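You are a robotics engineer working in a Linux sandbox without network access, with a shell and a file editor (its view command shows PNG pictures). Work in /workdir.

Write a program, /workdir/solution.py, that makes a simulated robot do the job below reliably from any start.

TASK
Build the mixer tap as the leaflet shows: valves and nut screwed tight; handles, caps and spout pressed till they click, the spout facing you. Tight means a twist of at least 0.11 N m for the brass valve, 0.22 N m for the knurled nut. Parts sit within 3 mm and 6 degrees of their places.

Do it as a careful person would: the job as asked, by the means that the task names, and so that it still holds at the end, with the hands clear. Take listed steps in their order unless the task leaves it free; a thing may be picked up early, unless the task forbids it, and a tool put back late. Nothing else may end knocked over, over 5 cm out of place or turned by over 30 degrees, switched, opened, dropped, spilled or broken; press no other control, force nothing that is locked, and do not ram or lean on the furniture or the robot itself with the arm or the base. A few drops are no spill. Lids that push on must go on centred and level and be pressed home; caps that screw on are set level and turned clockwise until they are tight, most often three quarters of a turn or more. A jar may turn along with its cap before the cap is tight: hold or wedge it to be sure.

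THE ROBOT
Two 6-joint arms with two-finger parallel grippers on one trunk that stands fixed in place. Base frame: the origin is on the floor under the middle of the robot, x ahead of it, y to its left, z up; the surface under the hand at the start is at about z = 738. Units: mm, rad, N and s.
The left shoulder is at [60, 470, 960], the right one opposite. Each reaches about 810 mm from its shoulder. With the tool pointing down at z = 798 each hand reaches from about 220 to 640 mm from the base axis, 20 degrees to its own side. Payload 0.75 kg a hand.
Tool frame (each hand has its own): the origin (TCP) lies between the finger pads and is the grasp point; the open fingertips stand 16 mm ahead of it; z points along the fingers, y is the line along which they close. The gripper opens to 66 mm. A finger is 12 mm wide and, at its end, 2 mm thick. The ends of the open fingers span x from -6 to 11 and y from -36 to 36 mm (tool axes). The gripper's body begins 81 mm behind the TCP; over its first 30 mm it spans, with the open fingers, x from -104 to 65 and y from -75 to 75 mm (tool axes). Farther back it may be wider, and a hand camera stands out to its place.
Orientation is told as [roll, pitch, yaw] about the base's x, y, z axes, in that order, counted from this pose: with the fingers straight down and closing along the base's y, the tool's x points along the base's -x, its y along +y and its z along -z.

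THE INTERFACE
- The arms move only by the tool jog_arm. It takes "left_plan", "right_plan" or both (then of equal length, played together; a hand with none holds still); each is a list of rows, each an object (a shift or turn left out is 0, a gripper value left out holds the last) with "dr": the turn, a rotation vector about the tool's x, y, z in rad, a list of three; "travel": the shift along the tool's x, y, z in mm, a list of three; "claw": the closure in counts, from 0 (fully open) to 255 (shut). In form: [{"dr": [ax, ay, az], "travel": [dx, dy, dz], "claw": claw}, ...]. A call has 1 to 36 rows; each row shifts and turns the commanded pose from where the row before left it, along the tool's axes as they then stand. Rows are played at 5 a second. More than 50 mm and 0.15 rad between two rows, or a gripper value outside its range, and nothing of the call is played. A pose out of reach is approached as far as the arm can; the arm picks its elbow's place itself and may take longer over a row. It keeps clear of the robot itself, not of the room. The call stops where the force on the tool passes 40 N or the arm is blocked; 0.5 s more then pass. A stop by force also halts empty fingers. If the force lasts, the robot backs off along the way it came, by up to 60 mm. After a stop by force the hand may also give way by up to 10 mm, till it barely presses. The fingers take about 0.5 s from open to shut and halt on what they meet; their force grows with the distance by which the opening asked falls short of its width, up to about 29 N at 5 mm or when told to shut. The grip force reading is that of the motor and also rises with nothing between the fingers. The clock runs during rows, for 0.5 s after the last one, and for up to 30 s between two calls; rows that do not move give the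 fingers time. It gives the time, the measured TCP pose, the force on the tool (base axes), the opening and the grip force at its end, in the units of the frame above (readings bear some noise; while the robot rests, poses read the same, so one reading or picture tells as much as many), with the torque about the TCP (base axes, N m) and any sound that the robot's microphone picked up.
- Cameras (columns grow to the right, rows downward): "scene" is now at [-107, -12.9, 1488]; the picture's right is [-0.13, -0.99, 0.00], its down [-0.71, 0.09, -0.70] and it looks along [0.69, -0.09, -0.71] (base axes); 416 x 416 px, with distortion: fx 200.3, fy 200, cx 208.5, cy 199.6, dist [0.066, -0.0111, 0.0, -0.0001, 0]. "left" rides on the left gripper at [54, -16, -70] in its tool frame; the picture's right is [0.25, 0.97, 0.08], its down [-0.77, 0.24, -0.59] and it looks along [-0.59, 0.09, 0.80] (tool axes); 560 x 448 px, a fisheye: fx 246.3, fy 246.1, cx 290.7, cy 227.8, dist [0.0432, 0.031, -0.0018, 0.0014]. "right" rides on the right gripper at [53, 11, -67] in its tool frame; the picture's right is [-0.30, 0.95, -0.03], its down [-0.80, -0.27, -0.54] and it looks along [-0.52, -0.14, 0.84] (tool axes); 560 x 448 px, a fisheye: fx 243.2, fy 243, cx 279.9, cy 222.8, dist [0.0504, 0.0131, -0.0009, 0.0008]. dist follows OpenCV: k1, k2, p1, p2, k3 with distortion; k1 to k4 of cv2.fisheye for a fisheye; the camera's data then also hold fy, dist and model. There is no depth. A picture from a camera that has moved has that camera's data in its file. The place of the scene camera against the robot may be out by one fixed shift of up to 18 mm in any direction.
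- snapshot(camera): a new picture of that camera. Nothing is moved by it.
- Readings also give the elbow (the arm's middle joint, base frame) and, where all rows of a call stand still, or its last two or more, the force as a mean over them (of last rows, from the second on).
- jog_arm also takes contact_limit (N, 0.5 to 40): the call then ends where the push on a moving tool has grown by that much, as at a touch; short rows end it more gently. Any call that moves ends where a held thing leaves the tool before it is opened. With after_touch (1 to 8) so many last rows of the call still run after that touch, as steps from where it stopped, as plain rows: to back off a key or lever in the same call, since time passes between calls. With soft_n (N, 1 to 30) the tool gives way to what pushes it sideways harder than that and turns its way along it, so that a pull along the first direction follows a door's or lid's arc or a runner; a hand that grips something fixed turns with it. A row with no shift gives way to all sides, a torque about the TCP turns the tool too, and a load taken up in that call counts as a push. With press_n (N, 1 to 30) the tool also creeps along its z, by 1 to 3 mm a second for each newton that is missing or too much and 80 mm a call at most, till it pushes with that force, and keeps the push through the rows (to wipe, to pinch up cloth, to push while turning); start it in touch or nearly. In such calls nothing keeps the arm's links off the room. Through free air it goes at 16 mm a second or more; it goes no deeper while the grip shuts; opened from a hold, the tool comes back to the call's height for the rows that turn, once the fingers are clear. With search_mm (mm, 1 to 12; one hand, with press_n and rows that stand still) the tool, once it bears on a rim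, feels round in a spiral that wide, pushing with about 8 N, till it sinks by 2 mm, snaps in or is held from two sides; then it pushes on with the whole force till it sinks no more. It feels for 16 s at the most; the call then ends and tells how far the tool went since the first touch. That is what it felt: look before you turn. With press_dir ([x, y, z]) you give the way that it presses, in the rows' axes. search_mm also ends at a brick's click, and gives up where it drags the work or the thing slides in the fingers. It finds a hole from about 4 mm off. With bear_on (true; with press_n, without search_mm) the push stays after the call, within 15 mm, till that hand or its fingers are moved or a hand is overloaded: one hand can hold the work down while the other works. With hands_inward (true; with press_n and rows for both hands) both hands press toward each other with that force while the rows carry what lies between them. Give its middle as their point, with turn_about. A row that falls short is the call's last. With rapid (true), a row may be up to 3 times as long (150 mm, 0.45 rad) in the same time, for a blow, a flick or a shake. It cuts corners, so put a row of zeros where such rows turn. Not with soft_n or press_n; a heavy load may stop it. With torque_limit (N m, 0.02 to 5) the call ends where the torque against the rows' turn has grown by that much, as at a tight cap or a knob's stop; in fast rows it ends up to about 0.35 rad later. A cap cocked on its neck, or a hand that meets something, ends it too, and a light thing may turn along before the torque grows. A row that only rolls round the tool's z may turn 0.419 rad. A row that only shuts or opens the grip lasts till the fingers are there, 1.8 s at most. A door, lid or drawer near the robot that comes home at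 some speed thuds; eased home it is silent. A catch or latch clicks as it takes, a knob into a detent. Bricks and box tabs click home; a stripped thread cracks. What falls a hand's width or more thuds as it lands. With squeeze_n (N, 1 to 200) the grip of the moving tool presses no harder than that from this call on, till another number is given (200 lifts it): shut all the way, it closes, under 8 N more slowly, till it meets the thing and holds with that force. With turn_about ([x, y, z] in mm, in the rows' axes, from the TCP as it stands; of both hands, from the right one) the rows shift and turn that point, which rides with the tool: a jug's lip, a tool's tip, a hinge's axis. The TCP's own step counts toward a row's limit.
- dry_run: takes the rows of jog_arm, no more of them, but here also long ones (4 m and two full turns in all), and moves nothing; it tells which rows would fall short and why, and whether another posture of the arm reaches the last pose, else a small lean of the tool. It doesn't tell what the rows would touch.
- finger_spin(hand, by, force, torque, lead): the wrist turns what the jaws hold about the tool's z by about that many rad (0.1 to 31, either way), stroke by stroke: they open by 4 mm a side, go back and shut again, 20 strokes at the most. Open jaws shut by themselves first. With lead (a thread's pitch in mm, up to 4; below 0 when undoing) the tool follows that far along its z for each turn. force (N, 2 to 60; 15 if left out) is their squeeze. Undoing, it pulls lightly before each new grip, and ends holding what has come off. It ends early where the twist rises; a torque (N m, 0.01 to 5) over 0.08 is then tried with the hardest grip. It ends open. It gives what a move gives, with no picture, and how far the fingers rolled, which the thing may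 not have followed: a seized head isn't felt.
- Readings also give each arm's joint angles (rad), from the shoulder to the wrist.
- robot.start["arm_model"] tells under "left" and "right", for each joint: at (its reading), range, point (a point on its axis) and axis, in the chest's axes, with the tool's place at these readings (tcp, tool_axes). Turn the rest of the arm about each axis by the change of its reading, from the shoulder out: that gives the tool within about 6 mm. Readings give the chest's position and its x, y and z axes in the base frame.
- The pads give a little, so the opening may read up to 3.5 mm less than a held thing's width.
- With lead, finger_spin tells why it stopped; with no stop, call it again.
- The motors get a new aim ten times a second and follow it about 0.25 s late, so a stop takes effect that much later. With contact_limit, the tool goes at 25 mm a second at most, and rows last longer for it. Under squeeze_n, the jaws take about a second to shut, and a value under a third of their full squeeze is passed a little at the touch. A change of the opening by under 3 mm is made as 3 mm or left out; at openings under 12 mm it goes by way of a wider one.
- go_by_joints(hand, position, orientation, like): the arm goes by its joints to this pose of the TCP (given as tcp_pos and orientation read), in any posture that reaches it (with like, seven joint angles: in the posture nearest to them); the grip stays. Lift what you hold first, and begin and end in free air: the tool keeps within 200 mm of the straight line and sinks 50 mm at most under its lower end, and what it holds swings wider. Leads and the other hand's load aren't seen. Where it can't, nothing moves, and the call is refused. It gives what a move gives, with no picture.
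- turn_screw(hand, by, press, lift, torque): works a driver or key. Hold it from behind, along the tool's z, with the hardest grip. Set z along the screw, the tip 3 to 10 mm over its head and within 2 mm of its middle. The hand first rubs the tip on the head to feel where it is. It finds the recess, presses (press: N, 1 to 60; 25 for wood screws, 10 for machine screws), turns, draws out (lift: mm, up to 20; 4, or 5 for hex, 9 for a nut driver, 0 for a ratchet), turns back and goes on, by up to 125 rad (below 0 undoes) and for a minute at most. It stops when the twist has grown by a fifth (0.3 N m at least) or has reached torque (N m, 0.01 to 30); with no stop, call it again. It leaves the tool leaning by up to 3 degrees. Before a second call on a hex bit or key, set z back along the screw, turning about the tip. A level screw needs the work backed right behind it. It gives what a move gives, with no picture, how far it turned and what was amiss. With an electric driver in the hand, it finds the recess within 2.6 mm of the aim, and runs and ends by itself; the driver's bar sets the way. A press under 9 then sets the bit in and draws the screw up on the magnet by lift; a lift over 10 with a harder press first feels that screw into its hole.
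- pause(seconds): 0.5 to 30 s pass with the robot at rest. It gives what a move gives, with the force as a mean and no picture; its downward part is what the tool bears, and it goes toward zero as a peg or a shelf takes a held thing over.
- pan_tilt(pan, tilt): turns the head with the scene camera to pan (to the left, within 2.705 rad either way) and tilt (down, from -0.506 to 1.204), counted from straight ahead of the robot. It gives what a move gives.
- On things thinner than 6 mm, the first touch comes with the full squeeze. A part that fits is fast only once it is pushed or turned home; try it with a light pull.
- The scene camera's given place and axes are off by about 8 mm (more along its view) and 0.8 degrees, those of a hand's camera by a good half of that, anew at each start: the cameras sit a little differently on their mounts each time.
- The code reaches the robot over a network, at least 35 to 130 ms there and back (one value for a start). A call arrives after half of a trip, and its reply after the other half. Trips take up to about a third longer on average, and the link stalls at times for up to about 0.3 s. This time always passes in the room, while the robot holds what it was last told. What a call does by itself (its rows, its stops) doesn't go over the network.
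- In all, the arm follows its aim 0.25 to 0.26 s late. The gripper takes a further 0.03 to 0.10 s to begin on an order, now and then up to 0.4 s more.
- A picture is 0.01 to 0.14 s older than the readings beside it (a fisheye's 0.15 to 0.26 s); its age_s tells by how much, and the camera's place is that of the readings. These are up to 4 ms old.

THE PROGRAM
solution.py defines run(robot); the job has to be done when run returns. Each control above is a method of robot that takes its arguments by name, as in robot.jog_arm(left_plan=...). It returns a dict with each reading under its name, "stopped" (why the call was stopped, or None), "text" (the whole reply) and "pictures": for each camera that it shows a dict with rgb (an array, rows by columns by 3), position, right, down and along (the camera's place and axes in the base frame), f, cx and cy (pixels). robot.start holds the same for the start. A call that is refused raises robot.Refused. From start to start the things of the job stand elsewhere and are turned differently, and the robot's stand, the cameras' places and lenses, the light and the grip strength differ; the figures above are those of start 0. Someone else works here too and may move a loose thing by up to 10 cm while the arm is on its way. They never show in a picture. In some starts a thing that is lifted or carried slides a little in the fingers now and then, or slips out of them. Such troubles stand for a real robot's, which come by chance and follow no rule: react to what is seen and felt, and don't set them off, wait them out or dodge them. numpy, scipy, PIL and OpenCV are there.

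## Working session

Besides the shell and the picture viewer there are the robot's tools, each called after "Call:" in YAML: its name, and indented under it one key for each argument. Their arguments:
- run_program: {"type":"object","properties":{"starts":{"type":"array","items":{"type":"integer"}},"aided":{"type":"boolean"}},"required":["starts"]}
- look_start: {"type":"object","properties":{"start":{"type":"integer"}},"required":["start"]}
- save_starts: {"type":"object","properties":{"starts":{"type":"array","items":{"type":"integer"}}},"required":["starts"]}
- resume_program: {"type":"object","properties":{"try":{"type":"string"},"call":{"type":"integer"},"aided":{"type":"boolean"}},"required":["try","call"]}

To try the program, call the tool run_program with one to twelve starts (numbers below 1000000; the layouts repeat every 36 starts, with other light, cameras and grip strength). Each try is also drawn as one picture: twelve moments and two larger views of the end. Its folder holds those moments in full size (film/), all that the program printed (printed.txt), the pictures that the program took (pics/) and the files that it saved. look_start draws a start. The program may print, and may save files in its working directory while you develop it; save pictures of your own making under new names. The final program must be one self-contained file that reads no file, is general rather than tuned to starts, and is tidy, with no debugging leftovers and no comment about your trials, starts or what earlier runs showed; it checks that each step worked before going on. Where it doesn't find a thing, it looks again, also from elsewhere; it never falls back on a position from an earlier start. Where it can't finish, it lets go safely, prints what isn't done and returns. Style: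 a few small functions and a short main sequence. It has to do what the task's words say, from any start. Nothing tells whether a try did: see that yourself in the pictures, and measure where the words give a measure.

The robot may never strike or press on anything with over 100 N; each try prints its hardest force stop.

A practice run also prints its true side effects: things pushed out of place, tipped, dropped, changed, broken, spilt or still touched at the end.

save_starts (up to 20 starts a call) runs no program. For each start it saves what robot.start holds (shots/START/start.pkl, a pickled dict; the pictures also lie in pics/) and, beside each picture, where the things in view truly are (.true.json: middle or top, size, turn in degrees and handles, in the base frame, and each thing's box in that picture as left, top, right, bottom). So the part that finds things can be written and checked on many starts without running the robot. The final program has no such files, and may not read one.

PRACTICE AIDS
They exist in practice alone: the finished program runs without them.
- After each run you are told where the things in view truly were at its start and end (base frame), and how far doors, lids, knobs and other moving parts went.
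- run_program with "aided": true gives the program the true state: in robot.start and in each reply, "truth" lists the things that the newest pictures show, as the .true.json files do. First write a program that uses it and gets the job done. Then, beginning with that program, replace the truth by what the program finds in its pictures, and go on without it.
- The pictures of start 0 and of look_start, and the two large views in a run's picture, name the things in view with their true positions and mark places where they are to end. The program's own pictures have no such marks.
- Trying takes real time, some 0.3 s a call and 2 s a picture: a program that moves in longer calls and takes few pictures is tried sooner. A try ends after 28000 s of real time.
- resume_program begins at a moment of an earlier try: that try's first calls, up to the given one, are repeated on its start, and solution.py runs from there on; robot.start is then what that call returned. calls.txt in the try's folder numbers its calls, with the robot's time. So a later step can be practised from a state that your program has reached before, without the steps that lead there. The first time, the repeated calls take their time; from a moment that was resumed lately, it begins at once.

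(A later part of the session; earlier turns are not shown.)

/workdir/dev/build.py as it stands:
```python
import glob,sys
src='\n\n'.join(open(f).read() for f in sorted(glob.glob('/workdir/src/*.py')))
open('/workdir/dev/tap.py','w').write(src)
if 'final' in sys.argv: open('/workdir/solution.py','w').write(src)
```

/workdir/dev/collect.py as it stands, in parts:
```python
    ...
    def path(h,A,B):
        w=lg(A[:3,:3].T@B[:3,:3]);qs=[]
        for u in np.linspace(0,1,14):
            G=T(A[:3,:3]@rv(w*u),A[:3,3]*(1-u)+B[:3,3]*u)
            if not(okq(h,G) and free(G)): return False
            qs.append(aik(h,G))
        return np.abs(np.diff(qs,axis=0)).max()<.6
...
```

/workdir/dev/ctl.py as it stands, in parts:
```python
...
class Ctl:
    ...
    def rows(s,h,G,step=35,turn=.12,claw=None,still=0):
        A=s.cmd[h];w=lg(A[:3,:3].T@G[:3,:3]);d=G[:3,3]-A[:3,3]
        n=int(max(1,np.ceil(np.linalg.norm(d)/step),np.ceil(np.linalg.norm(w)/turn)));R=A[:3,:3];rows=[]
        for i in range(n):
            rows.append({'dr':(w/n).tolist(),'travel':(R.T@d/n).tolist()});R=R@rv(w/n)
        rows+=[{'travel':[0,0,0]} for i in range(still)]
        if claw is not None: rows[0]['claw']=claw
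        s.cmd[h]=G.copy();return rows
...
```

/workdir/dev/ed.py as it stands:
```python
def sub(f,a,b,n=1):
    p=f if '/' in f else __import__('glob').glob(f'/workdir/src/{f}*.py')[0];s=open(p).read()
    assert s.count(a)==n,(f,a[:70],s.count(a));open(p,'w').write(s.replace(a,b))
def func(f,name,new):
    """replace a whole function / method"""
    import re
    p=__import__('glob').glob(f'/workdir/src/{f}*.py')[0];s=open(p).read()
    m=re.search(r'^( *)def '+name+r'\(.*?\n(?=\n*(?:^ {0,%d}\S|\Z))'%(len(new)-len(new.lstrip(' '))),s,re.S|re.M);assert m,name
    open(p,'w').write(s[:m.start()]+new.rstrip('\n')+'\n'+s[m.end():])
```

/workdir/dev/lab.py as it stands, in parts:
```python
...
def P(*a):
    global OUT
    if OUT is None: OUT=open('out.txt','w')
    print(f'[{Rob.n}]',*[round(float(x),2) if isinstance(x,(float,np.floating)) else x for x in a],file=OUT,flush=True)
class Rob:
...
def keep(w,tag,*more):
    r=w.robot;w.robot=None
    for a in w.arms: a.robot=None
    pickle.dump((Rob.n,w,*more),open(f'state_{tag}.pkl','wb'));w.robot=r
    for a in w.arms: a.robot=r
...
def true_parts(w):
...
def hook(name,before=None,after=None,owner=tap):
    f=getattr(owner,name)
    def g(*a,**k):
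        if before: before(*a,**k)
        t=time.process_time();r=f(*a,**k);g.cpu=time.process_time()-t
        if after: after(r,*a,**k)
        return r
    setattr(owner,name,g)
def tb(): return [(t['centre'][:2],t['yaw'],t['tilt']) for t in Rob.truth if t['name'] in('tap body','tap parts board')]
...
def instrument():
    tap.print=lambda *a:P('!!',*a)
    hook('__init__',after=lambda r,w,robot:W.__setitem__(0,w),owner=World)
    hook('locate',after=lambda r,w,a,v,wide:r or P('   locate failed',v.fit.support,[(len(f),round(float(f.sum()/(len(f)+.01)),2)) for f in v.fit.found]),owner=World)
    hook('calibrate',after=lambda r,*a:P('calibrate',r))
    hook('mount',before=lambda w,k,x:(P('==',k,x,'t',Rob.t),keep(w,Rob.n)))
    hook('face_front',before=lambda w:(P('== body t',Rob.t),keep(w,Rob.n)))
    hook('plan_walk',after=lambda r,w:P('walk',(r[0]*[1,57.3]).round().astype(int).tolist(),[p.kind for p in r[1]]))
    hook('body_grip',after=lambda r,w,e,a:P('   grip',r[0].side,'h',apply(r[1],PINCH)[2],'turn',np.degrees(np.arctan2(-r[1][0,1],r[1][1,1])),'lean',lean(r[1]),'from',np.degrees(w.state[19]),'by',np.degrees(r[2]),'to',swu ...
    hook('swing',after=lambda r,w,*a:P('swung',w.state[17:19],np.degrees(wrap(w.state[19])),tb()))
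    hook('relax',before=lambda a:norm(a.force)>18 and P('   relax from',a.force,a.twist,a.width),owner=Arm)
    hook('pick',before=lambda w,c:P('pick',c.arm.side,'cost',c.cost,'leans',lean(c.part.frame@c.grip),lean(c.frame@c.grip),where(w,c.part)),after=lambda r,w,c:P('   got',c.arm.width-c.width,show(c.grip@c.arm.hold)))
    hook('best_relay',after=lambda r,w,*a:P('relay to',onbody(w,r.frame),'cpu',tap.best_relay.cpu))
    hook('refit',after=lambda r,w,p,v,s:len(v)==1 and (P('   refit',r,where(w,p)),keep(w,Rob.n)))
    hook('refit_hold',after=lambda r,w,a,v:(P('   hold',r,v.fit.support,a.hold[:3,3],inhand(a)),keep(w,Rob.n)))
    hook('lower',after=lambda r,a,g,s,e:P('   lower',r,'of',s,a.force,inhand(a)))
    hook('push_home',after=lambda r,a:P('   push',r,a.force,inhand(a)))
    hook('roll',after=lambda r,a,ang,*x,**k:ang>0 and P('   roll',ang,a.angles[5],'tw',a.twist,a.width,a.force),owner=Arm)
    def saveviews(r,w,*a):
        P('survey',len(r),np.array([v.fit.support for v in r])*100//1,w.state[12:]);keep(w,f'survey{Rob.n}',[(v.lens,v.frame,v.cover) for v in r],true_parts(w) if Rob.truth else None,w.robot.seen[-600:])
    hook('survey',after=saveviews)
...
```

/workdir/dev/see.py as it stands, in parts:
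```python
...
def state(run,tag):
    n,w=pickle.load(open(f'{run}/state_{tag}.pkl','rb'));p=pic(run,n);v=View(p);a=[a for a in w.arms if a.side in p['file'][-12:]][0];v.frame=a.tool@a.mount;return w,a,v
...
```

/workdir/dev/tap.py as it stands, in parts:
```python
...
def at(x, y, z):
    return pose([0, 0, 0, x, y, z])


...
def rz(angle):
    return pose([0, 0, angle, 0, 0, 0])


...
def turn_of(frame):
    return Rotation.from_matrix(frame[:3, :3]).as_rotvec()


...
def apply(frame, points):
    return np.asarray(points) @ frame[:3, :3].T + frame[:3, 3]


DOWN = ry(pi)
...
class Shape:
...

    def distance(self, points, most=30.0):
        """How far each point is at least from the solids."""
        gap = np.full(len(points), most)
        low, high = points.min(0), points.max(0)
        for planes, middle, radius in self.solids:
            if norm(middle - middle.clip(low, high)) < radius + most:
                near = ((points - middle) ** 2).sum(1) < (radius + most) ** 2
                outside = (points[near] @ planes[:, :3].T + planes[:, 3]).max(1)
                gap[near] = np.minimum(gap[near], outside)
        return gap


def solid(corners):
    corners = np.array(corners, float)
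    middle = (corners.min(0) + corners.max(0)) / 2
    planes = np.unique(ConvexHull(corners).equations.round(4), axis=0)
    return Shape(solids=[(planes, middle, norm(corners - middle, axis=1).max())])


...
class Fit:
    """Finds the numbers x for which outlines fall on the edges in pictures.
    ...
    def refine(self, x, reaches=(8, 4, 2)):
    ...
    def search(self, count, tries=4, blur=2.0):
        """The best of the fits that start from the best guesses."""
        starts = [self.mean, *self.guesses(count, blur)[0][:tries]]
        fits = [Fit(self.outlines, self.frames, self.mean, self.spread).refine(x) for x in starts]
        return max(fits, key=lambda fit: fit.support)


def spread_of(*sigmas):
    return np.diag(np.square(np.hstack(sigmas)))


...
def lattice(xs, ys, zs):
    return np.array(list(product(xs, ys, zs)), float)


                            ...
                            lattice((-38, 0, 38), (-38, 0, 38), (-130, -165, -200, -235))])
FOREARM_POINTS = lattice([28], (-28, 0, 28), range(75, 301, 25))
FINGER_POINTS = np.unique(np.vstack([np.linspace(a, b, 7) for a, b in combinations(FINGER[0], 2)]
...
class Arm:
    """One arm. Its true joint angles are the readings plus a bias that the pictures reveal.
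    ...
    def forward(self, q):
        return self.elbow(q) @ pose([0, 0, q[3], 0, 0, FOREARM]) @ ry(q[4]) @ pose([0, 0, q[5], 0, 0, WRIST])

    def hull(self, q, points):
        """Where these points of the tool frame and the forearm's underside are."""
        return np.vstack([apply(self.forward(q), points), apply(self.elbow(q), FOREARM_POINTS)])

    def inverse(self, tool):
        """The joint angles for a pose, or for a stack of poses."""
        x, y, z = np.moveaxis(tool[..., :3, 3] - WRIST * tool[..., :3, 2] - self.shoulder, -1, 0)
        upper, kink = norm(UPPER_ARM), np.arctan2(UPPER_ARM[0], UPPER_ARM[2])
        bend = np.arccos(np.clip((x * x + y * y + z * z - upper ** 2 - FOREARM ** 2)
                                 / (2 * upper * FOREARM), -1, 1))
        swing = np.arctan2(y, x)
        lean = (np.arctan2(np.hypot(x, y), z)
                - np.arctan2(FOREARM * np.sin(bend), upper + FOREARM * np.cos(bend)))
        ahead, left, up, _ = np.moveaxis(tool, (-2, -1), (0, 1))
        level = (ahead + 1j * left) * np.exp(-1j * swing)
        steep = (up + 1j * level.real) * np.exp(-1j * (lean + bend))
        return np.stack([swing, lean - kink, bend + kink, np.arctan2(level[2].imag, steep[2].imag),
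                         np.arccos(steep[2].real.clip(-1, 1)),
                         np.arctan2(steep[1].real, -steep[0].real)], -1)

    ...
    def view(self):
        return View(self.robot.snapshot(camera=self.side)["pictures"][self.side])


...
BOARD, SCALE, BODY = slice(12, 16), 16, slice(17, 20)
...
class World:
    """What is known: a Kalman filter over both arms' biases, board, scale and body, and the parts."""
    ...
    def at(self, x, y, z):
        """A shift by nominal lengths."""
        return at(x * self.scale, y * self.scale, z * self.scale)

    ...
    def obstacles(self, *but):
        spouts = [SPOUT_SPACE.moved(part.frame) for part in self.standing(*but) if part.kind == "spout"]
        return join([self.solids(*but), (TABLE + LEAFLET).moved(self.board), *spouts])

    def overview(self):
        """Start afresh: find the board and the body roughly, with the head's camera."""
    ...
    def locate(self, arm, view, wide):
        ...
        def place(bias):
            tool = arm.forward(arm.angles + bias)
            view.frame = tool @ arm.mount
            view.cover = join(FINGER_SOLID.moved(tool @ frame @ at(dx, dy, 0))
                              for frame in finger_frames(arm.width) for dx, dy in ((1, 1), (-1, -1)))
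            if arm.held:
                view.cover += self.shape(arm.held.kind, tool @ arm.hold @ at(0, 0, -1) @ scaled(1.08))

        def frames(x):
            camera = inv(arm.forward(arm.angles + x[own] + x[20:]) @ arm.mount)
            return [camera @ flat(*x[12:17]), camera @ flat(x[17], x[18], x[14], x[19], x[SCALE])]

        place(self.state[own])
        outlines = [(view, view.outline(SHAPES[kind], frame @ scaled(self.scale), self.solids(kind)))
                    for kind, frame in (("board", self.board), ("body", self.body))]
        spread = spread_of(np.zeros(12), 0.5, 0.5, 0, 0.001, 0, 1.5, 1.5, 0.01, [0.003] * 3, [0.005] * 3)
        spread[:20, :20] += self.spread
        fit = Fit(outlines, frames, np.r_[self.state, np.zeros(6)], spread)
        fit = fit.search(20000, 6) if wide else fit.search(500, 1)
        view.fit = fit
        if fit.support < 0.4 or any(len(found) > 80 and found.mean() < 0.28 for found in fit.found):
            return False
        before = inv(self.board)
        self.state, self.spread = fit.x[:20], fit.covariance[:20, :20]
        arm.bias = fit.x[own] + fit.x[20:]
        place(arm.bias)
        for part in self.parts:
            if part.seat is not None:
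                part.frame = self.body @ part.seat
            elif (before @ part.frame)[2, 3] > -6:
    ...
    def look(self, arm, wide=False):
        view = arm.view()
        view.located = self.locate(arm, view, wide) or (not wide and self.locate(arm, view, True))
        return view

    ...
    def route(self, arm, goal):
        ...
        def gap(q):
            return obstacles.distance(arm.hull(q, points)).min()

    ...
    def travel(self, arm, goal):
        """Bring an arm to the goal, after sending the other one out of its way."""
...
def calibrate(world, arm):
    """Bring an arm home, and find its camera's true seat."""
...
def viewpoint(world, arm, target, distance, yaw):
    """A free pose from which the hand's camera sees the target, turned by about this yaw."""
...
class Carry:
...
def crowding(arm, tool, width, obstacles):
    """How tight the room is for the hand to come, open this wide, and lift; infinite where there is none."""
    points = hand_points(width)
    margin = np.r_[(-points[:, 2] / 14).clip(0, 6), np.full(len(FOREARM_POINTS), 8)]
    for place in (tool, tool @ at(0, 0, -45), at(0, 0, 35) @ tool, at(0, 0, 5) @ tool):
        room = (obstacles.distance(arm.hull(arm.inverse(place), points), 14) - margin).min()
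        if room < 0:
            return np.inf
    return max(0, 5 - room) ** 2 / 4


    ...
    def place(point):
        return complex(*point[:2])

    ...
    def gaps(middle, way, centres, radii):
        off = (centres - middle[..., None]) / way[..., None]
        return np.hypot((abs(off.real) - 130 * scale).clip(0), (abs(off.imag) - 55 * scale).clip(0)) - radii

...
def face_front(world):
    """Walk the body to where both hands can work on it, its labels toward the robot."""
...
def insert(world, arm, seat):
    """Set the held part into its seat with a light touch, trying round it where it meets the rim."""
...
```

```bash
cd /workdir && export OMP_NUM_THREADS=1 OPENBLAS_NUM_THREADS=1 && cat > tmp/e.py <<'E'
import sys;sys.path.insert(0,'dev')
from ed import *
sub('d','''FOREARM_POINTS =''','''TRUNK = solid(lattice((0, 188), (-700, 700), (600, 836)))
FOREARM_POINTS =''')
sub('d','''    def inverse(self, tool):''','''    def gaps(self, q, points, obstacles, most=20.0):
        """The hull's distances from the obstacles and, by the readings, from the robot's own trunk."""
        return np.minimum(obstacles.distance(self.hull(q, points), most),
                          TRUNK.distance(self.hull(q - self.bias, points), most))

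    def inverse(self, tool):''')
sub('e','obstacles.distance(arm.hull(q, points)).min()','arm.gaps(q, points, obstacles).min()')
sub('g','obstacles.distance(arm.hull(arm.inverse(place), points), 14)','arm.gaps(arm.inverse(place), points, obstacles, 14.0)')
sub('b','gap = np.full(len(points), most)','gap = np.full(len(points), float(most))')
sub('g',', 14.0)',', 14)');sub('d','most=20.0','most=20');sub('b','most=30.0','most=30')
sub('e','''        view.fit = fit
        if fit.support < 0.4 or any(len(found) > 80 and found.mean() < 0.28 for found in fit.found):
''','''        for i, shift in enumerate(((22, 22, 0, 0.035, 0, 0, 0, 0), (0, 0, 0, 0, 0, 20, 20, 0.12))):
            if wide and amiss(fit.found[i]):
                loose = spread_of(np.zeros(12), shift, np.zeros(6))
                moved = Fit(outlines, frames, fit.x, fit.covariance + loose).search(20000, 6)
                fit = Fit(outlines, frames, fit.mean, fit.spread + loose).refine(moved.x)
        view.fit = fit
        if fit.support < 0.4 or any(map(amiss, fit.found)):
''')
sub('e','''        place(self.state[own])
''','''        def amiss(found):
            return len(found) > 80 and found.mean() < 0.3

        place(self.state[own])
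''')
E
python tmp/e.py && python dev/build.py && cat > solution.py <<'E'
import sys;sys.path.insert(0,'/workdir/dev')
from lab import *
def run(robot):
    instrument();w=World(Rob(robot))
    for a in w.arms: calibrate(w,a)
    a=w.arms[0]
    def dry(T):
        S=a.forward(a.aim);M=at(100,0,0)@T;rows=[]
        for A,B in((S,M),(M,T)): D=inv(A)@B;rows.append({'dr':list(turn_of(D)),'travel':list(D[:3,3])})
        return robot.dry_run(left_plan=rows)['text']
    for z in (690,720,740,760): P(z,dry(at(230,100,z)@rz(-pi/2)@DOWN)[30:130])
    w.overview()
    for a in w.arms:
        for x,y in ((90,0),(200,-130),(190,120)):
            T=viewpoint(w,a,apply(w.board,(-a.sign*x,y,0)),190,0);w.travel(a,T);w.look(a,True)
    w.parts=true_parts(w);P(tb())
    hook('swing',after=lambda r,w,*a:(w.robot.snapshot(camera='scene'),setattr(w,'parts',true_parts(w))))
    try: tap.face_front(w)
    except Failed as e: P('!!',e)
E
```

```text
(no output)
```

Call:
run_program:
  starts: [32,30,1,21]
  aided: true

```text
start 32: the program ran to its end; ended at 170 s after 83 calls; force stops 0; side effects: tap board was pushed out of place; picture: runs/023_start32/film.png
truly, at the start (base frame, mm): tap body middle [579.0, -61.0, 801.0], turned 97.0 degrees; trim ring middle [418.0, 145.0, 771.0], turned -88.0 degrees; valve cover middle [550.0, 103.0, 772.0], turned -154.0 degrees; trim ring middle [435.0, -230.0, 771.0], turned -88.0 degrees; valve cover middle [616.0, -226.0, 772.0], turned 56.0 degrees; nylon bush middle [580.0, 173.0, 772.0], turned 61.0 degrees; brass valve middle [399.0, -72.0, 770.0], turned 85.0 degrees; cross handle middle [466.0, 270.0, 771.0], turned -176.0 degrees; red cap middle [415.0, 224.0, 773.0], turned -88.0 degrees; brass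 valve middle [383.0, -276.0, 770.0], turned -155.0 degrees; cross handle middle [405.0, -362.0, 771.0], turned 5.0 degrees; blue cap middle [438.0, -309.0, 773.0], turned -88.0 degrees; knurled nut middle [539.0, 325.0, 771.0], turned -57.0 degrees; curved spout middle [504.0, -380.0, 851.0], turned -88.0 degrees; tap parts board middle [520.0, -38.0, 768.0], turned -88.0 degrees
truly, at the end (base frame, mm): tap body middle [452.0, -38.0, 801.0], turned 74.0 degrees; trim ring middle [374.0, 195.0, 771.0], turned -100.0 degrees; valve cover middle [493.0, 125.0, 772.0], turned -167.0 degrees; trim ring middle [311.0, -175.0, 771.0], turned -100.0 degrees; valve cover middle [488.0, -210.0, 772.0], turned 44.0 degrees; nylon bush middle [539.0, 186.0, 772.0], turned 49.0 degrees; brass valve middle [441.0, -237.0, 770.0], turned -146.0 degrees; cross handle middle [447.0, 306.0, 771.0], turned 171.0 degrees; red cap middle [386.0, 273.0, 773.0], turned -100.0 degrees; brass valve middle [249.0, -210.0, 770.0], turned -167.0 degrees; cross handle middle [252.0, -298.0, 771.0], turned -8.0 degrees; blue cap middle [289.0, -251.0, 773.0], turned -100.0 degrees; knurled nut middle [530.0, 344.0, 771.0], turned -70.0 degrees; curved spout middle [338.0, -336.0, 851.0], turned -100.0 degrees; tap parts board middle [429.0, -6.0, 768.0], turned -100.0 degrees; tap leaflet middle [856.0, -8.0, 879.0], turned -75.0 degrees

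start 30: the program ran to its end; ended at 349 s after 172 calls; force stops 0; side effects: tap board was pushed out of place; picture: runs/023_start30/film.png
truly, at the start (base frame, mm): tap body middle [547.0, -82.0, 789.0], turned -169.0 degrees; trim ring middle [444.0, 92.0, 761.0], turned -97.0 degrees; valve cover middle [567.0, 107.0, 762.0], turned 85.0 degrees; trim ring middle [402.0, -261.0, 761.0], turned -97.0 degrees; valve cover middle [495.0, 247.0, 762.0], turned -109.0 degrees; nylon bush middle [618.0, 223.0, 762.0], turned -116.0 degrees; brass valve middle [499.0, -210.0, 759.0], turned -92.0 degrees; cross handle middle [558.0, 190.0, 761.0], turned -70.0 degrees; red cap middle [452.0, 167.0, 763.0], turned -97.0 degrees; brass valve middle [423.0, 13.0, 759.0], turned 134.0 degrees; cross handle middle [618.0, -374.0, 761.0], turned 92.0 degrees; blue cap middle [394.0, -335.0, 763.0], turned -97.0 degrees; knurled nut middle [381.0, -156.0, 760.0], turned 55.0 degrees; curved spout middle [445.0, -412.0, 837.0], turned -97.0 degrees; tap parts board middle [511.0, -95.0, 757.0], turned -97.0 degrees
truly, at the end (base frame, mm): tap body middle [443.0, -119.0, 789.0], turned -83.0 degrees; trim ring middle [324.0, 59.0, 759.0], turned -84.0 degrees; valve cover middle [434.0, 101.0, 762.0], turned 100.0 degrees; trim ring middle [363.0, -295.0, 761.0], turned -81.0 degrees; valve cover middle [330.0, 219.0, 762.0], turned -94.0 degrees; nylon bush middle [458.0, 226.0, 762.0], turned -101.0 degrees; brass valve middle [503.0, -341.0, 759.0], turned -165.0 degrees; cross handle middle [403.0, 179.0, 761.0], turned -55.0 degrees; red cap middle [294.0, 126.0, 763.0], turned -81.0 degrees; brass valve middle [283.0, 182.0,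 759.0], turned -76.0 degrees; cross handle middle [602.0, -349.0, 761.0], turned 106.0 degrees; blue cap middle [377.0, -372.0, 763.0], turned -81.0 degrees; knurled nut middle [559.0, -276.0, 760.0], turned 45.0 degrees; curved spout middle [447.0, -431.0, 837.0], turned -82.0 degrees; tap parts board middle [423.0, -109.0, 757.0], turned -81.0 degrees; tap leaflet middle [802.0, -61.0, 870.0], turned -97.0 degrees

start 1: the program ran to its end; ended at 126 s after 85 calls; force stops 0; side effects: tap board was pushed out of place; picture: runs/023_start1/film.png
truly, at the start (base frame, mm): tap body middle [393.0, -131.0, 785.0], turned 128.0 degrees; trim ring middle [380.0, 58.0, 756.0], turned -89.0 degrees; valve cover middle [540.0, 59.0, 757.0], turned 153.0 degrees; trim ring middle [389.0, -311.0, 756.0], turned -89.0 degrees; valve cover middle [352.0, -363.0, 757.0], turned -96.0 degrees; nylon bush middle [537.0, 216.0, 757.0], turned 2.0 degrees; brass valve middle [540.0, -10.0, 754.0], turned -154.0 degrees; cross handle middle [547.0, 131.0, 756.0], turned 63.0 degrees; red cap middle [378.0, 135.0, 758.0], turned -89.0 degrees; brass valve middle [453.0, -374.0, 754.0], turned 83.0 degrees; cross handle middle [589.0, -94.0, 756.0], turned 22.0 degrees; blue cap middle [391.0, -388.0, 758.0], turned -89.0 degrees; knurled nut middle [413.0, 223.0, 756.0], turned -148.0 degrees; curved spout middle [455.0, -459.0, 835.0], turned -88.0 degrees; tap parts board middle [477.0, -124.0, 752.0], turned -89.0 degrees
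truly, at the end (base frame, mm): tap body middle [466.0, -161.0, 784.0], turned -131.0 degrees; trim ring middle [421.0, 7.0, 756.0], turned -77.0 degrees; valve cover middle [578.0, 40.0, 757.0], turned 164.0 degrees; trim ring middle [501.0, -353.0, 756.0], turned -77.0 degrees; valve cover middle [474.0, -412.0, 757.0], turned -85.0 degrees; nylon bush middle [544.0, 192.0, 757.0], turned 13.0 degrees; brass valve middle [591.0, -28.0, 754.0], turned -143.0 degrees; cross handle middle [571.0, 112.0, 756.0], turned 74.0 degrees; red cap middle [404.0, 84.0, 758.0], turned -77.0 degrees; brass valve middle [576.0, -403.0, 754.0], turned 94.0 degrees; cross handle middle [655.0, -102.0, 756.0], turned 33.0 degrees; blue cap middle [520.0, -427.0, 758.0], turned -77.0 degrees; knurled nut middle [422.0, 176.0, 756.0], turned -137.0 degrees; curved spout middle [597.0, -484.0, 835.0], turned -77.0 degrees; tap parts board middle [552.0, -151.0, 752.0], turned -77.0 degrees; tap leaflet middle [813.0, -128.0, 865.0], turned -82.0 degrees

start 21: the program ran to its end; ended at 176 s after 95 calls; force stops 0; side effects: tap board was pushed out of place; picture: runs/023_start21/film.png
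truly, at the start (base frame, mm): tap body middle [508.0, 55.0, 791.0], turned -4.0 degrees; trim ring middle [447.0, 216.0, 761.0], turned -52.0 degrees; valve cover middle [635.0, 179.0, 763.0], turned 95.0 degrees; trim ring middle [436.0, -159.0, 761.0], turned -91.0 degrees; valve cover middle [432.0, -64.0, 763.0], turned 139.0 degrees; nylon bush middle [473.0, 401.0, 763.0], turned 141.0 degrees; brass valve middle [576.0, 234.0, 760.0], turned -35.0 degrees; cross handle middle [628.0, 383.0, 761.0], turned 78.0 degrees; red cap middle [441.0, 295.0, 764.0], turned 8.0 degrees; brass valve middle [514.0, -231.0, 760.0], turned 152.0 degrees; cross handle middle [646.0, -266.0, 761.0], turned -69.0 degrees; blue cap middle [435.0, -238.0, 764.0], turned -91.0 degrees; knurled nut middle [527.0, 393.0, 761.0], turned -37.0 degrees; curved spout middle [498.0, -313.0, 842.0], turned -91.0 degrees; tap parts board middle [532.0, 28.0, 758.0], turned -91.0 degrees
truly, at the end (base frame, mm): tap body middle [410.0, -10.0, 791.0], turned -52.0 degrees; trim ring middle [403.0, 181.0, 761.0], turned -63.0 degrees; valve cover middle [582.0, 111.0, 763.0], turned 84.0 degrees; trim ring middle [323.0, -185.0, 761.0], turned -101.0 degrees; valve cover middle [454.0, -278.0, 763.0], turned 94.0 degrees; nylon bush middle [464.0, 359.0, 763.0], turned 130.0 degrees; brass valve middle [534.0, 175.0, 760.0], turned -46.0 degrees; cross handle middle [614.0, 311.0, 762.0], turned 67.0 degrees; red cap middle [414.0, 261.0, 764.0], turned -3.0 degrees; brass valve middle [385.0, -270.0, 760.0], turned 142.0 degrees; cross handle middle [508.0, -328.0, 762.0], turned -79.0 degrees; blue cap middle [302.0, -261.0, 764.0], turned -102.0 degrees; knurled nut middle [516.0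, 340.0, 761.0], turned -48.0 degrees; curved spout middle [348.0, -347.0, 842.0], turned -101.0 degrees; tap parts board middle [449.0, -20.0, 758.0], turned -102.0 degrees
```

```bash
cd /workdir; for s in 32 30 1 21; do grep -v -e refit -e calib -e hold -e '==' runs/023_start$s/out.txt | cut -c1-170; done
```

```text
[16] 690 w 2 (row 2: the arm would meet the robot's body; short by 24.0 mm and 0.0 rad; no clear posture reac
[16] 720 w 2 (row 2: the arm would meet the robot's body; short by 24.0 mm and 0.0 rad; no clear posture reac
[16] 740 w 2 (row 2: the arm would meet the robot's body; short by 24.0 mm and 0.0 rad; no clear posture reac
[16] 760 w 2 (row 2: the arm would meet the robot's body; short by 24.0 mm and 0.0 rad; no clear posture reac
[30] [([579.0, -61.0], 97.0, 0), ([520.0, -38.0], -88.0, 0)]
[30] walk [[-1, 6], [1, -40], [-1, 29]] ['valve']
[30] relay to [224.5 -14.8  11. ] y-51 t90.0 cpu 22.66
[30] pick right cost 0.67 leans 0 0 valve [ -14.3 -208.    11.1] y169 t90.0 T[ 11.1 182.1   0. ] y-12 t90
[39]    got -1.46 [ 0.   0.5 -0.  -0.  -0.  -0. ]
[44]    lower 0.14 of 3 [ 0.6 -0.9 11.2] valve [224.8 -13.   10.3] y-51 t90.0 T[-202.3   28.9   -1. ] y-231 t92
[47] walk [[-1, 6], [1, -40], [-1, 29]] []
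[47]    grip left h 35.75 turn -0.0 lean 50 from 276.27 by 5.73 to [567.4 -72.9]
[55]    relax from [16.2 -5.8 -9.6] -0.37 53.9
[60] swung [568.1 -68.5] -78.24 [([566.0, -57.0], 103.0, 0), ([516.0, -38.0], -87.0, 0)]
[61] walk [[1, -40], [-1, 29]] []
[61]    grip right h 35.55 turn -0.0 lean 30 from -78.24 by -40.11 to [476.5 -55.2]
[74] swung [454.2 -47.5] -106.57 [([452.0, -38.0], 74.0, 0), ([429.0, -6.0], -100.0, 0)]
[75] walk [[-1, 6], [1, 6], [-1, 6]] ['ring']
[75] relay to [-271.7  -87.     0. ] y62 t0.0 cpu 1.61
[75] pick left cost 0.54 leans 10 10 ring [-152.3    0.6    7.8] y7 t0.0 T[-172.5   98.9    8.1] y-174 t0
[79]    locate failed 0.37 [(358, 0.14), (277, 0.68)]
[79]    locate failed 0.41 [(358, 0.23), (277, 0.66)]
[79] !! the ring is not where it was
[16] 690 w 2 (row 2: the arm would meet the robot's body; short by 24.0 mm and 0.0 rad; no clear posture reac
[16] 720 w 2 (row 2: the arm would meet the robot's body; short by 24.0 mm and 0.0 rad; no clear posture reac
[16] 740 w 2 (row 2: the arm would meet the robot's body; short by 24.0 mm and 0.0 rad; no clear posture reac
[16] 760 w 2 (row 2: the arm would meet the robot's body; short by 24.0 mm and 0.0 rad; no clear posture reac
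[30] [([547.0, -82.0], -169.0, 0), ([511.0, -95.0], -97.0, 0)]
[30] walk [[1, 11], [-1, 11], [1, 23], [-1, 52], [1, -6]] ['valve', 'valve']
[30] relay to [  24.2 -335.9   11. ] y79 t90.0 cpu 12.9
[30] pick left cost 1.93 leans 0 0 valve [ 135.3 -110.    10.7] y-57 t90.0 T[ 110.8 -125.1    0. ] y303 t90
[41]    got -1.15 [ 0.1  0.4 -0.1 -0.2 -0.3  0.2]
[47]    lower -2.71 of 3 [ 1.6 -0.5 14.2] valve [  16.7 -337.9    8. ] y78 t90.3 T[  48.9 -343.     0. ] y79 t90
[50] walk [[1, 11], [-1, 17], [1, 23], [-1, 46], [1, -23]] ['nut', 'valve']
[50] relay to [ -8.6 231.9   0. ] y-162 t0.0 cpu 1.22
[50] pick right cost 0.01 leans 0 0 nut [189.3  42.7  -0.4] y-136 t0.0 T[189.5  43.8   0. ] y224 t0
[62]    got -1.42 [-0.6  0.2 -0.8  0.   0.2 -0. ]
[68]    lower -1.89 of 3 [-4.1 -0.8 10.9] nut [ -6.7 232.9  -1.3] y-161 t0.2 T[ -8.4 231.6   0. ] y199 t1
[71] walk [[1, 11], [-1, 11], [1, 23], [-1, 46], [1, -17], [-1, 6]] ['valve']
[71] relay to [ 83.3 295.2  11. ] y-11 t90.0 cpu 5.96
[71] pick right cost 2.51 leans 20 20 valve [ 51.6 133.2  10.7] y77 t90.0 T[ 76.5 124.6   0. ] y77 t90
[80]    got -1.18 [-0.  -0.2  1.5 -0.1  0.  -0.1]
[84]    lower -2.58 of 3 [-2.3 -0.5  3.3] valve [ 79.7 296.8  10. ] y-11 t90.1 T[ 74.9 267.7   0. ] y-11 t90
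[87] walk [[-1, -6], [1, 11], [-1, 17], [1, 29], [-1, 40], [1, -23], [-1, 11]] []
[87]    grip right h 33.34 turn -0.0 lean 30 from 190.88 by -5.73 to [545.9 -94.2]
[94]    relax from [16.9 20.2 -9. ] 0.27 50.5
[99] swung [544.5 -91.4] -174.1 [([546.0, -93.0], -174.0, 0), ([511.0, -97.0], -97.0, 0)]
[100] walk [[1, 11], [-1, 17], [1, 23], [-1, 52], [1, -23]] []
[100]    grip right h 33.32 turn 180.0 lean 0 from -174.1 by 11.46 to [ 550.  -117.8]
[113] swung [ 541.  -116.7] -163.08 [([544.0, -117.0], -163.0, 0), ([511.0, -102.0], -97.0, 0)]
[114] walk [[-1, 11], [1, 29], [-1, 40], [1, -17], [-1, 11]] []
[114]    grip right h 33.36 turn -0.0 lean 30 from -163.08 by 11.46 to [530.6 -91.8]
[126] swung [537.8 -89.8] -150.73 [([536.0, -92.0], -150.0, 0), ([510.0, -98.0], -96.0, 0)]
[127] walk [[1, 11], [-1, 34], [1, 23], [-1, 23], [1, -34]] []
[127]    grip right h 33.43 turn 180.0 lean 0 from -150.73 by 11.46 to [ 553.3 -111.9]
[140] swung [ 548.7 -113.2] -138.31 [([550.0, -113.0], -138.0, 0), ([512.0, -100.0], -96.0, 0)]
[141] walk [[1, 11], [-1, 52], [1, -17]] []
[141]    grip right h 33.49 turn 180.0 lean 0 from -138.31 by 11.46 to [ 568.5 -131.5]
[154] swung [ 568.6 -131.6] -126.52 [([571.0, -132.0], -126.0, 0), ([519.0, -105.0], -95.0, 0)]
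[155] walk [[-1, 52], [1, -17]] []
[155]    grip right h 33.5 turn -0.0 lean 30 from -126.52 by 51.57 to [ 453.3 -109.7]
[168]    locate failed 0.6 [(231, 0.29), (392, 0.79)]
[168] !! the tap is not where it was
[16] 690 w 2 (row 2: the arm would meet the robot's body; short by 24.0 mm and 0.0 rad; no clear posture reac
[16] 720 w 2 (row 2: the arm would meet the robot's body; short by 24.0 mm and 0.0 rad; no clear posture reac
[16] 740 w 2 (row 2: the arm would meet the robot's body; short by 24.0 mm and 0.0 rad; no clear posture reac
[16] 760 w 2 (row 2: the arm would meet the robot's body; short by 24.0 mm and 0.0 rad; no clear posture reac
[30] [([393.0, -131.0], 128.0, 0), ([477.0, -124.0], -89.0, 0)]
[30] walk [[-1, 17], [1, 17], [-1, 17], [1, 34], [-1, 46], [1, 11]] []
[30]    grip right h 34.92 turn 180.0 lean 0 from 127.71 by 17.19 to [ 417.4 -102.7]
[42] swung [ 427.1 -110.1] 145.66 [([432.0, -109.0], 146.0, 0), ([482.0, -120.0], -88.0, 0)]
[43] walk [[1, 23], [-1, 17], [1, 29], [-1, 34], [1, 23]] []
[43]    grip right h 34.94 turn 180.0 lean 0 from 145.66 by 22.92 to [ 406.3 -159.6]
[55] swung [ 394.9 -155.2] 173.16 [([401.0, -154.0], 173.0, 1), ([482.0, -121.0], -88.0, 0)]
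[56] walk [[-1, 29], [1, 40], [-1, 29]] []
[56]    grip right h 34.93 turn 180.0 lean 10 from 173.16 by 28.65 to [386.2 -88.9]
[68] swung [393.4 -91.9] -155.93 [([398.0, -92.0], -156.0, 1), ([482.0, -120.0], -88.0, 0)]
[69] walk [[1, 34], [-1, 29]] []
[69]    grip right h 34.94 turn 180.0 lean 0 from -155.93 by 34.38 to [ 446.  -151.9]
[81]    locate failed 0.57 [(239, 0.26), (436, 0.74)]
[81] !! the tap is not where it was
[16] 690 w 2 (row 2: the arm would meet the robot's body; short by 24.0 mm and 0.0 rad; no clear posture reac
[16] 720 w 2 (row 2: the arm would meet the robot's body; short by 24.0 mm and 0.0 rad; no clear posture reac
[16] 740 w 2 (row 2: the arm would meet the robot's body; short by 24.0 mm and 0.0 rad; no clear posture reac
[16] 760 w 2 (row 2: the arm would meet the robot's body; short by 22.0 mm and 0.0 rad; no clear posture reac
[30] [([508.0, 55.0], -4.0, 0), ([532.0, 28.0], -91.0, 0)]
[30] walk [[-1, -17], [1, -40], [-1, -17], [1, -23], [-1, 11]] ['cover']
[30] relay to [  97.5 -283.6    0. ] y110 t0.0 cpu 2.72
[30] pick right cost 1.5 leans 0 0 cover [ -67.5 -128.8    0.2] y144 t0.0 T[ -68.3 -125.5    0. ] y143 t0
[39]    got -0.17 [-0.   0.2  0.9  0.   0.1  0.1]
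[44]    lower -1.03 of 3 [12.5  6.  11. ] cover [  96.6 -282.6   -0.9] y110 t0.4 T[  95.7 -280.3    0. ] y109 t0
[47] walk [[-1, -17], [1, -46], [-1, -17], [1, -17], [-1, 11]] []
[47]    grip left h 35.71 turn -0.0 lean 0 from 355.05 by -17.19 to [521.4  94.5]
[60] swung [517.7  96.3] -18.75 [([517.0, 99.0], -18.0, 0), ([542.0, 50.0], -93.0, 0)]
[61] walk [[1, -29], [-1, -11], [1, -34]] []
[61]    grip left h 58.48 turn -165.0 lean 40 from -18.75 by -28.65 to [481.2  40.3]
[76] swung [485.3  43. ] -41.21 [([480.0, 40.0], -36.0, 0), ([512.0, 18.0], -95.0, 0)]
[77] walk [[1, -29], [-1, -29], [1, -17], [-1, 23]] []
[77]    grip right h 58.42 turn 90.0 lean 30 from -41.21 by -28.65 to [430.2   5.2]
[91]    locate failed 0.37 [(302, 0.27), (377, 0.45)]
[91] !! the tap is not where it was
```

```bash
cd /workdir
cat > tmp/e.py <<'E'
import sys;sys.path.insert(0,'dev')
from ed import *
sub('d','(0, 188)','(0, 180)')
sub('dev/lab.py',"hook('plan_walk',after=","hook('plan_walk',before=lambda w:keep(w,Rob.n),after=")
E
python tmp/e.py && python dev/build.py && cat > solution.py <<'E'
import sys;sys.path.insert(0,'/workdir/dev')
from lab import *
def run(robot):
    instrument();w=World(Rob(robot))
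    for a in w.arms: calibrate(w,a)
    w.overview()
    for a in w.arms:
        for x,y in ((90,0),(200,-130),(190,120)):
            T=viewpoint(w,a,apply(w.board,(-a.sign*x,y,0)),190,0);w.travel(a,T);w.look(a,True)
    w.parts=true_parts(w);P(tb())
    f=Arm.follow
    def follow(a,path,push=None):
        if push!=-5: return f(a,path,push)
        for p in (-5,-10,-14):
            f(a,path[:1],p);P('   lift',p,a.force,(a.tool-a.forward(path[0]))[:3,3])
        for i in range(1,len(path),3):
            f(a,path[i:i+3],-14);F=a.force;w.robot.snapshot(camera='scene');P('   piece',F,(a.tool-a.forward(path[i:i+3][-1]))[:3,3],tb())
    Arm.follow=follow
    hook('swing',after=lambda r,w,*a:(w.robot.snapshot(camera='scene'),setattr(w,'parts',true_parts(w))))
    try: tap.face_front(w)
    except Failed as e: P('!!',e)
E
```

```text
(no output)
```

Call:
run_program:
  starts: [32,1,21]
  aided: true

```text
start 32: the program ran to its end; ended at 182 s after 98 calls; force stops 0; side effects: none; picture: runs/024_start32/film.png
truly, at the start (base frame, mm): tap body middle [579.0, -61.0, 801.0], turned 97.0 degrees; trim ring middle [418.0, 145.0, 771.0], turned -88.0 degrees; valve cover middle [550.0, 103.0, 772.0], turned -154.0 degrees; trim ring middle [435.0, -230.0, 771.0], turned -88.0 degrees; valve cover middle [616.0, -226.0, 772.0], turned 56.0 degrees; nylon bush middle [580.0, 173.0, 772.0], turned 61.0 degrees; brass valve middle [399.0, -72.0, 770.0], turned 85.0 degrees; cross handle middle [466.0, 270.0, 771.0], turned -176.0 degrees; red cap middle [415.0, 224.0, 773.0], turned -88.0 degrees; brass valve middle [383.0, -276.0, 770.0], turned -155.0 degrees; cross handle middle [405.0, -362.0, 771.0], turned 5.0 degrees; blue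 cap middle [438.0, -309.0, 773.0], turned -88.0 degrees; knurled nut middle [539.0, 325.0, 771.0], turned -57.0 degrees; curved spout middle [504.0, -380.0, 851.0], turned -88.0 degrees; tap parts board middle [520.0, -38.0, 768.0], turned -88.0 degrees
truly, at the end (base frame, mm): tap body middle [467.0, -37.0, 801.0], turned 71.0 degrees; trim ring middle [382.0, 190.0, 771.0], turned -97.0 degrees; valve cover middle [504.0, 126.0, 772.0], turned -164.0 degrees; trim ring middle [337.0, -183.0, 771.0], turned -97.0 degrees; valve cover middle [516.0, -209.0, 772.0], turned 46.0 degrees; nylon bush middle [547.0, 190.0, 772.0], turned 51.0 degrees; brass valve middle [472.0, -239.0, 770.0], turned -143.0 degrees; cross handle middle [449.0, 305.0, 771.0], turned 174.0 degrees; red cap middle [391.0, 269.0, 773.0], turned -98.0 degrees; brass valve middle [277.0, -221.0, 770.0], turned -164.0 degrees; cross handle middle [284.0, -309.0, 771.0], turned -5.0 degrees; blue cap middle [318.0, -260.0, 773.0], turned -97.0 degrees; knurled nut middle [531.0, 346.0, 771.0], turned -67.0 degrees; curved spout middle [372.0, -342.0, 851.0], turned -97.0 degrees; tap parts board middle [447.0, -8.0, 768.0], turned -98.0 degrees; tap leaflet middle [856.0, -8.0, 879.0], turned -75.0 degrees

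start 1: the program ran to its end; ended at 280 s after 220 calls; force stops 0; side effects: none; picture: runs/024_start1/film.png
truly, at the start (base frame, mm): tap body middle [393.0, -131.0, 785.0], turned 128.0 degrees; trim ring middle [380.0, 58.0, 756.0], turned -89.0 degrees; valve cover middle [540.0, 59.0, 757.0], turned 153.0 degrees; trim ring middle [389.0, -311.0, 756.0], turned -89.0 degrees; valve cover middle [352.0, -363.0, 757.0], turned -96.0 degrees; nylon bush middle [537.0, 216.0, 757.0], turned 2.0 degrees; brass valve middle [540.0, -10.0, 754.0], turned -154.0 degrees; cross handle middle [547.0, 131.0, 756.0], turned 63.0 degrees; red cap middle [378.0, 135.0, 758.0], turned -89.0 degrees; brass valve middle [453.0, -374.0, 754.0], turned 83.0 degrees; cross handle middle [589.0, -94.0, 756.0], turned 22.0 degrees; blue cap middle [391.0, -388.0, 758.0], turned -89.0 degrees; knurled nut middle [413.0, 223.0, 756.0], turned -148.0 degrees; curved spout middle [455.0, -459.0, 835.0], turned -88.0 degrees; tap parts board middle [477.0, -124.0, 752.0], turned -89.0 degrees
truly, at the end (base frame, mm): tap body middle [457.0, -171.0, 785.0], turned -87.0 degrees; trim ring middle [378.0, 9.0, 756.0], turned -76.0 degrees; valve cover middle [534.0, 45.0, 757.0], turned 165.0 degrees; trim ring middle [464.0, -348.0, 756.0], turned -76.0 degrees; valve cover middle [439.0, -408.0, 757.0], turned -84.0 degrees; nylon bush middle [498.0, 197.0, 757.0], turned 14.0 degrees; brass valve middle [549.0, -23.0, 754.0], turned -141.0 degrees; cross handle middle [525.0, 116.0, 756.0], turned 75.0 degrees; red cap middle [359.0, 84.0, 758.0], turned -76.0 degrees; brass valve middle [540.0, -397.0, 754.0], turned 95.0 degrees; cross handle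 middle [614.0, -95.0, 756.0], turned 35.0 degrees; knurled nut middle [375.0, 177.0, 756.0], turned -135.0 degrees; curved spout middle [563.0, -481.0, 835.0], turned -75.0 degrees; tap parts board middle [511.0, -148.0, 752.0], turned -76.0 degrees; tap leaflet middle [800.0, -133.0, 865.0], turned -85.0 degrees; blue tray middle [556.0, 650.0, 751.0], turned -87.0 degrees

start 21: the program ran to its end; ended at 206 s after 137 calls; force stops 0; side effects: none; picture: runs/024_start21/film.png
truly, at the start (base frame, mm): tap body middle [508.0, 55.0, 791.0], turned -4.0 degrees; trim ring middle [447.0, 216.0, 761.0], turned -52.0 degrees; valve cover middle [635.0, 179.0, 763.0], turned 95.0 degrees; trim ring middle [436.0, -159.0, 761.0], turned -91.0 degrees; valve cover middle [432.0, -64.0, 763.0], turned 139.0 degrees; nylon bush middle [473.0, 401.0, 763.0], turned 141.0 degrees; brass valve middle [576.0, 234.0, 760.0], turned -35.0 degrees; cross handle middle [628.0, 383.0, 761.0], turned 78.0 degrees; red cap middle [441.0, 295.0, 764.0], turned 8.0 degrees; brass valve middle [514.0, -231.0, 760.0], turned 152.0 degrees; cross handle middle [646.0, -266.0, 761.0], turned -69.0 degrees; blue cap middle [435.0, -238.0, 764.0], turned -91.0 degrees; knurled nut middle [527.0, 393.0, 761.0], turned -37.0 degrees; curved spout middle [498.0, -313.0, 842.0], turned -91.0 degrees; tap parts board middle [532.0, 28.0, 758.0], turned -91.0 degrees
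truly, at the end (base frame, mm): tap body middle [430.0, 51.0, 791.0], turned -76.0 degrees; trim ring middle [415.0, 217.0, 761.0], turned -63.0 degrees; valve cover middle [592.0, 143.0, 763.0], turned 83.0 degrees; trim ring middle [329.0, -147.0, 761.0], turned -102.0 degrees; valve cover middle [457.0, -253.0, 763.0], turned 92.0 degrees; nylon bush middle [479.0, 392.0, 763.0], turned 129.0 degrees; brass valve middle [545.0, 209.0, 760.0], turned -47.0 degrees; cross handle middle [627.0, 343.0, 761.0], turned 66.0 degrees; red cap middle [427.0, 299.0, 764.0], turned -4.0 degrees; brass valve middle [389.0, -233.0, 760.0], turned 140.0 degrees; cross handle middle [511.0, -294.0, 762.0], turned -80.0 degrees; blue cap middle [305.0, -221.0, 764.0], turned -109.0 degrees; knurled nut middle [530.0, 374.0, 761.0], turned -49.0 degrees; curved spout middle [351.0, -308.0, 842.0], turned -102.0 degrees; tap parts board middle [457.0, 18.0, 758.0], turned -103.0 degrees; tap leaflet middle [863.0, -2.0, 870.0], turned -97.0 degrees
```

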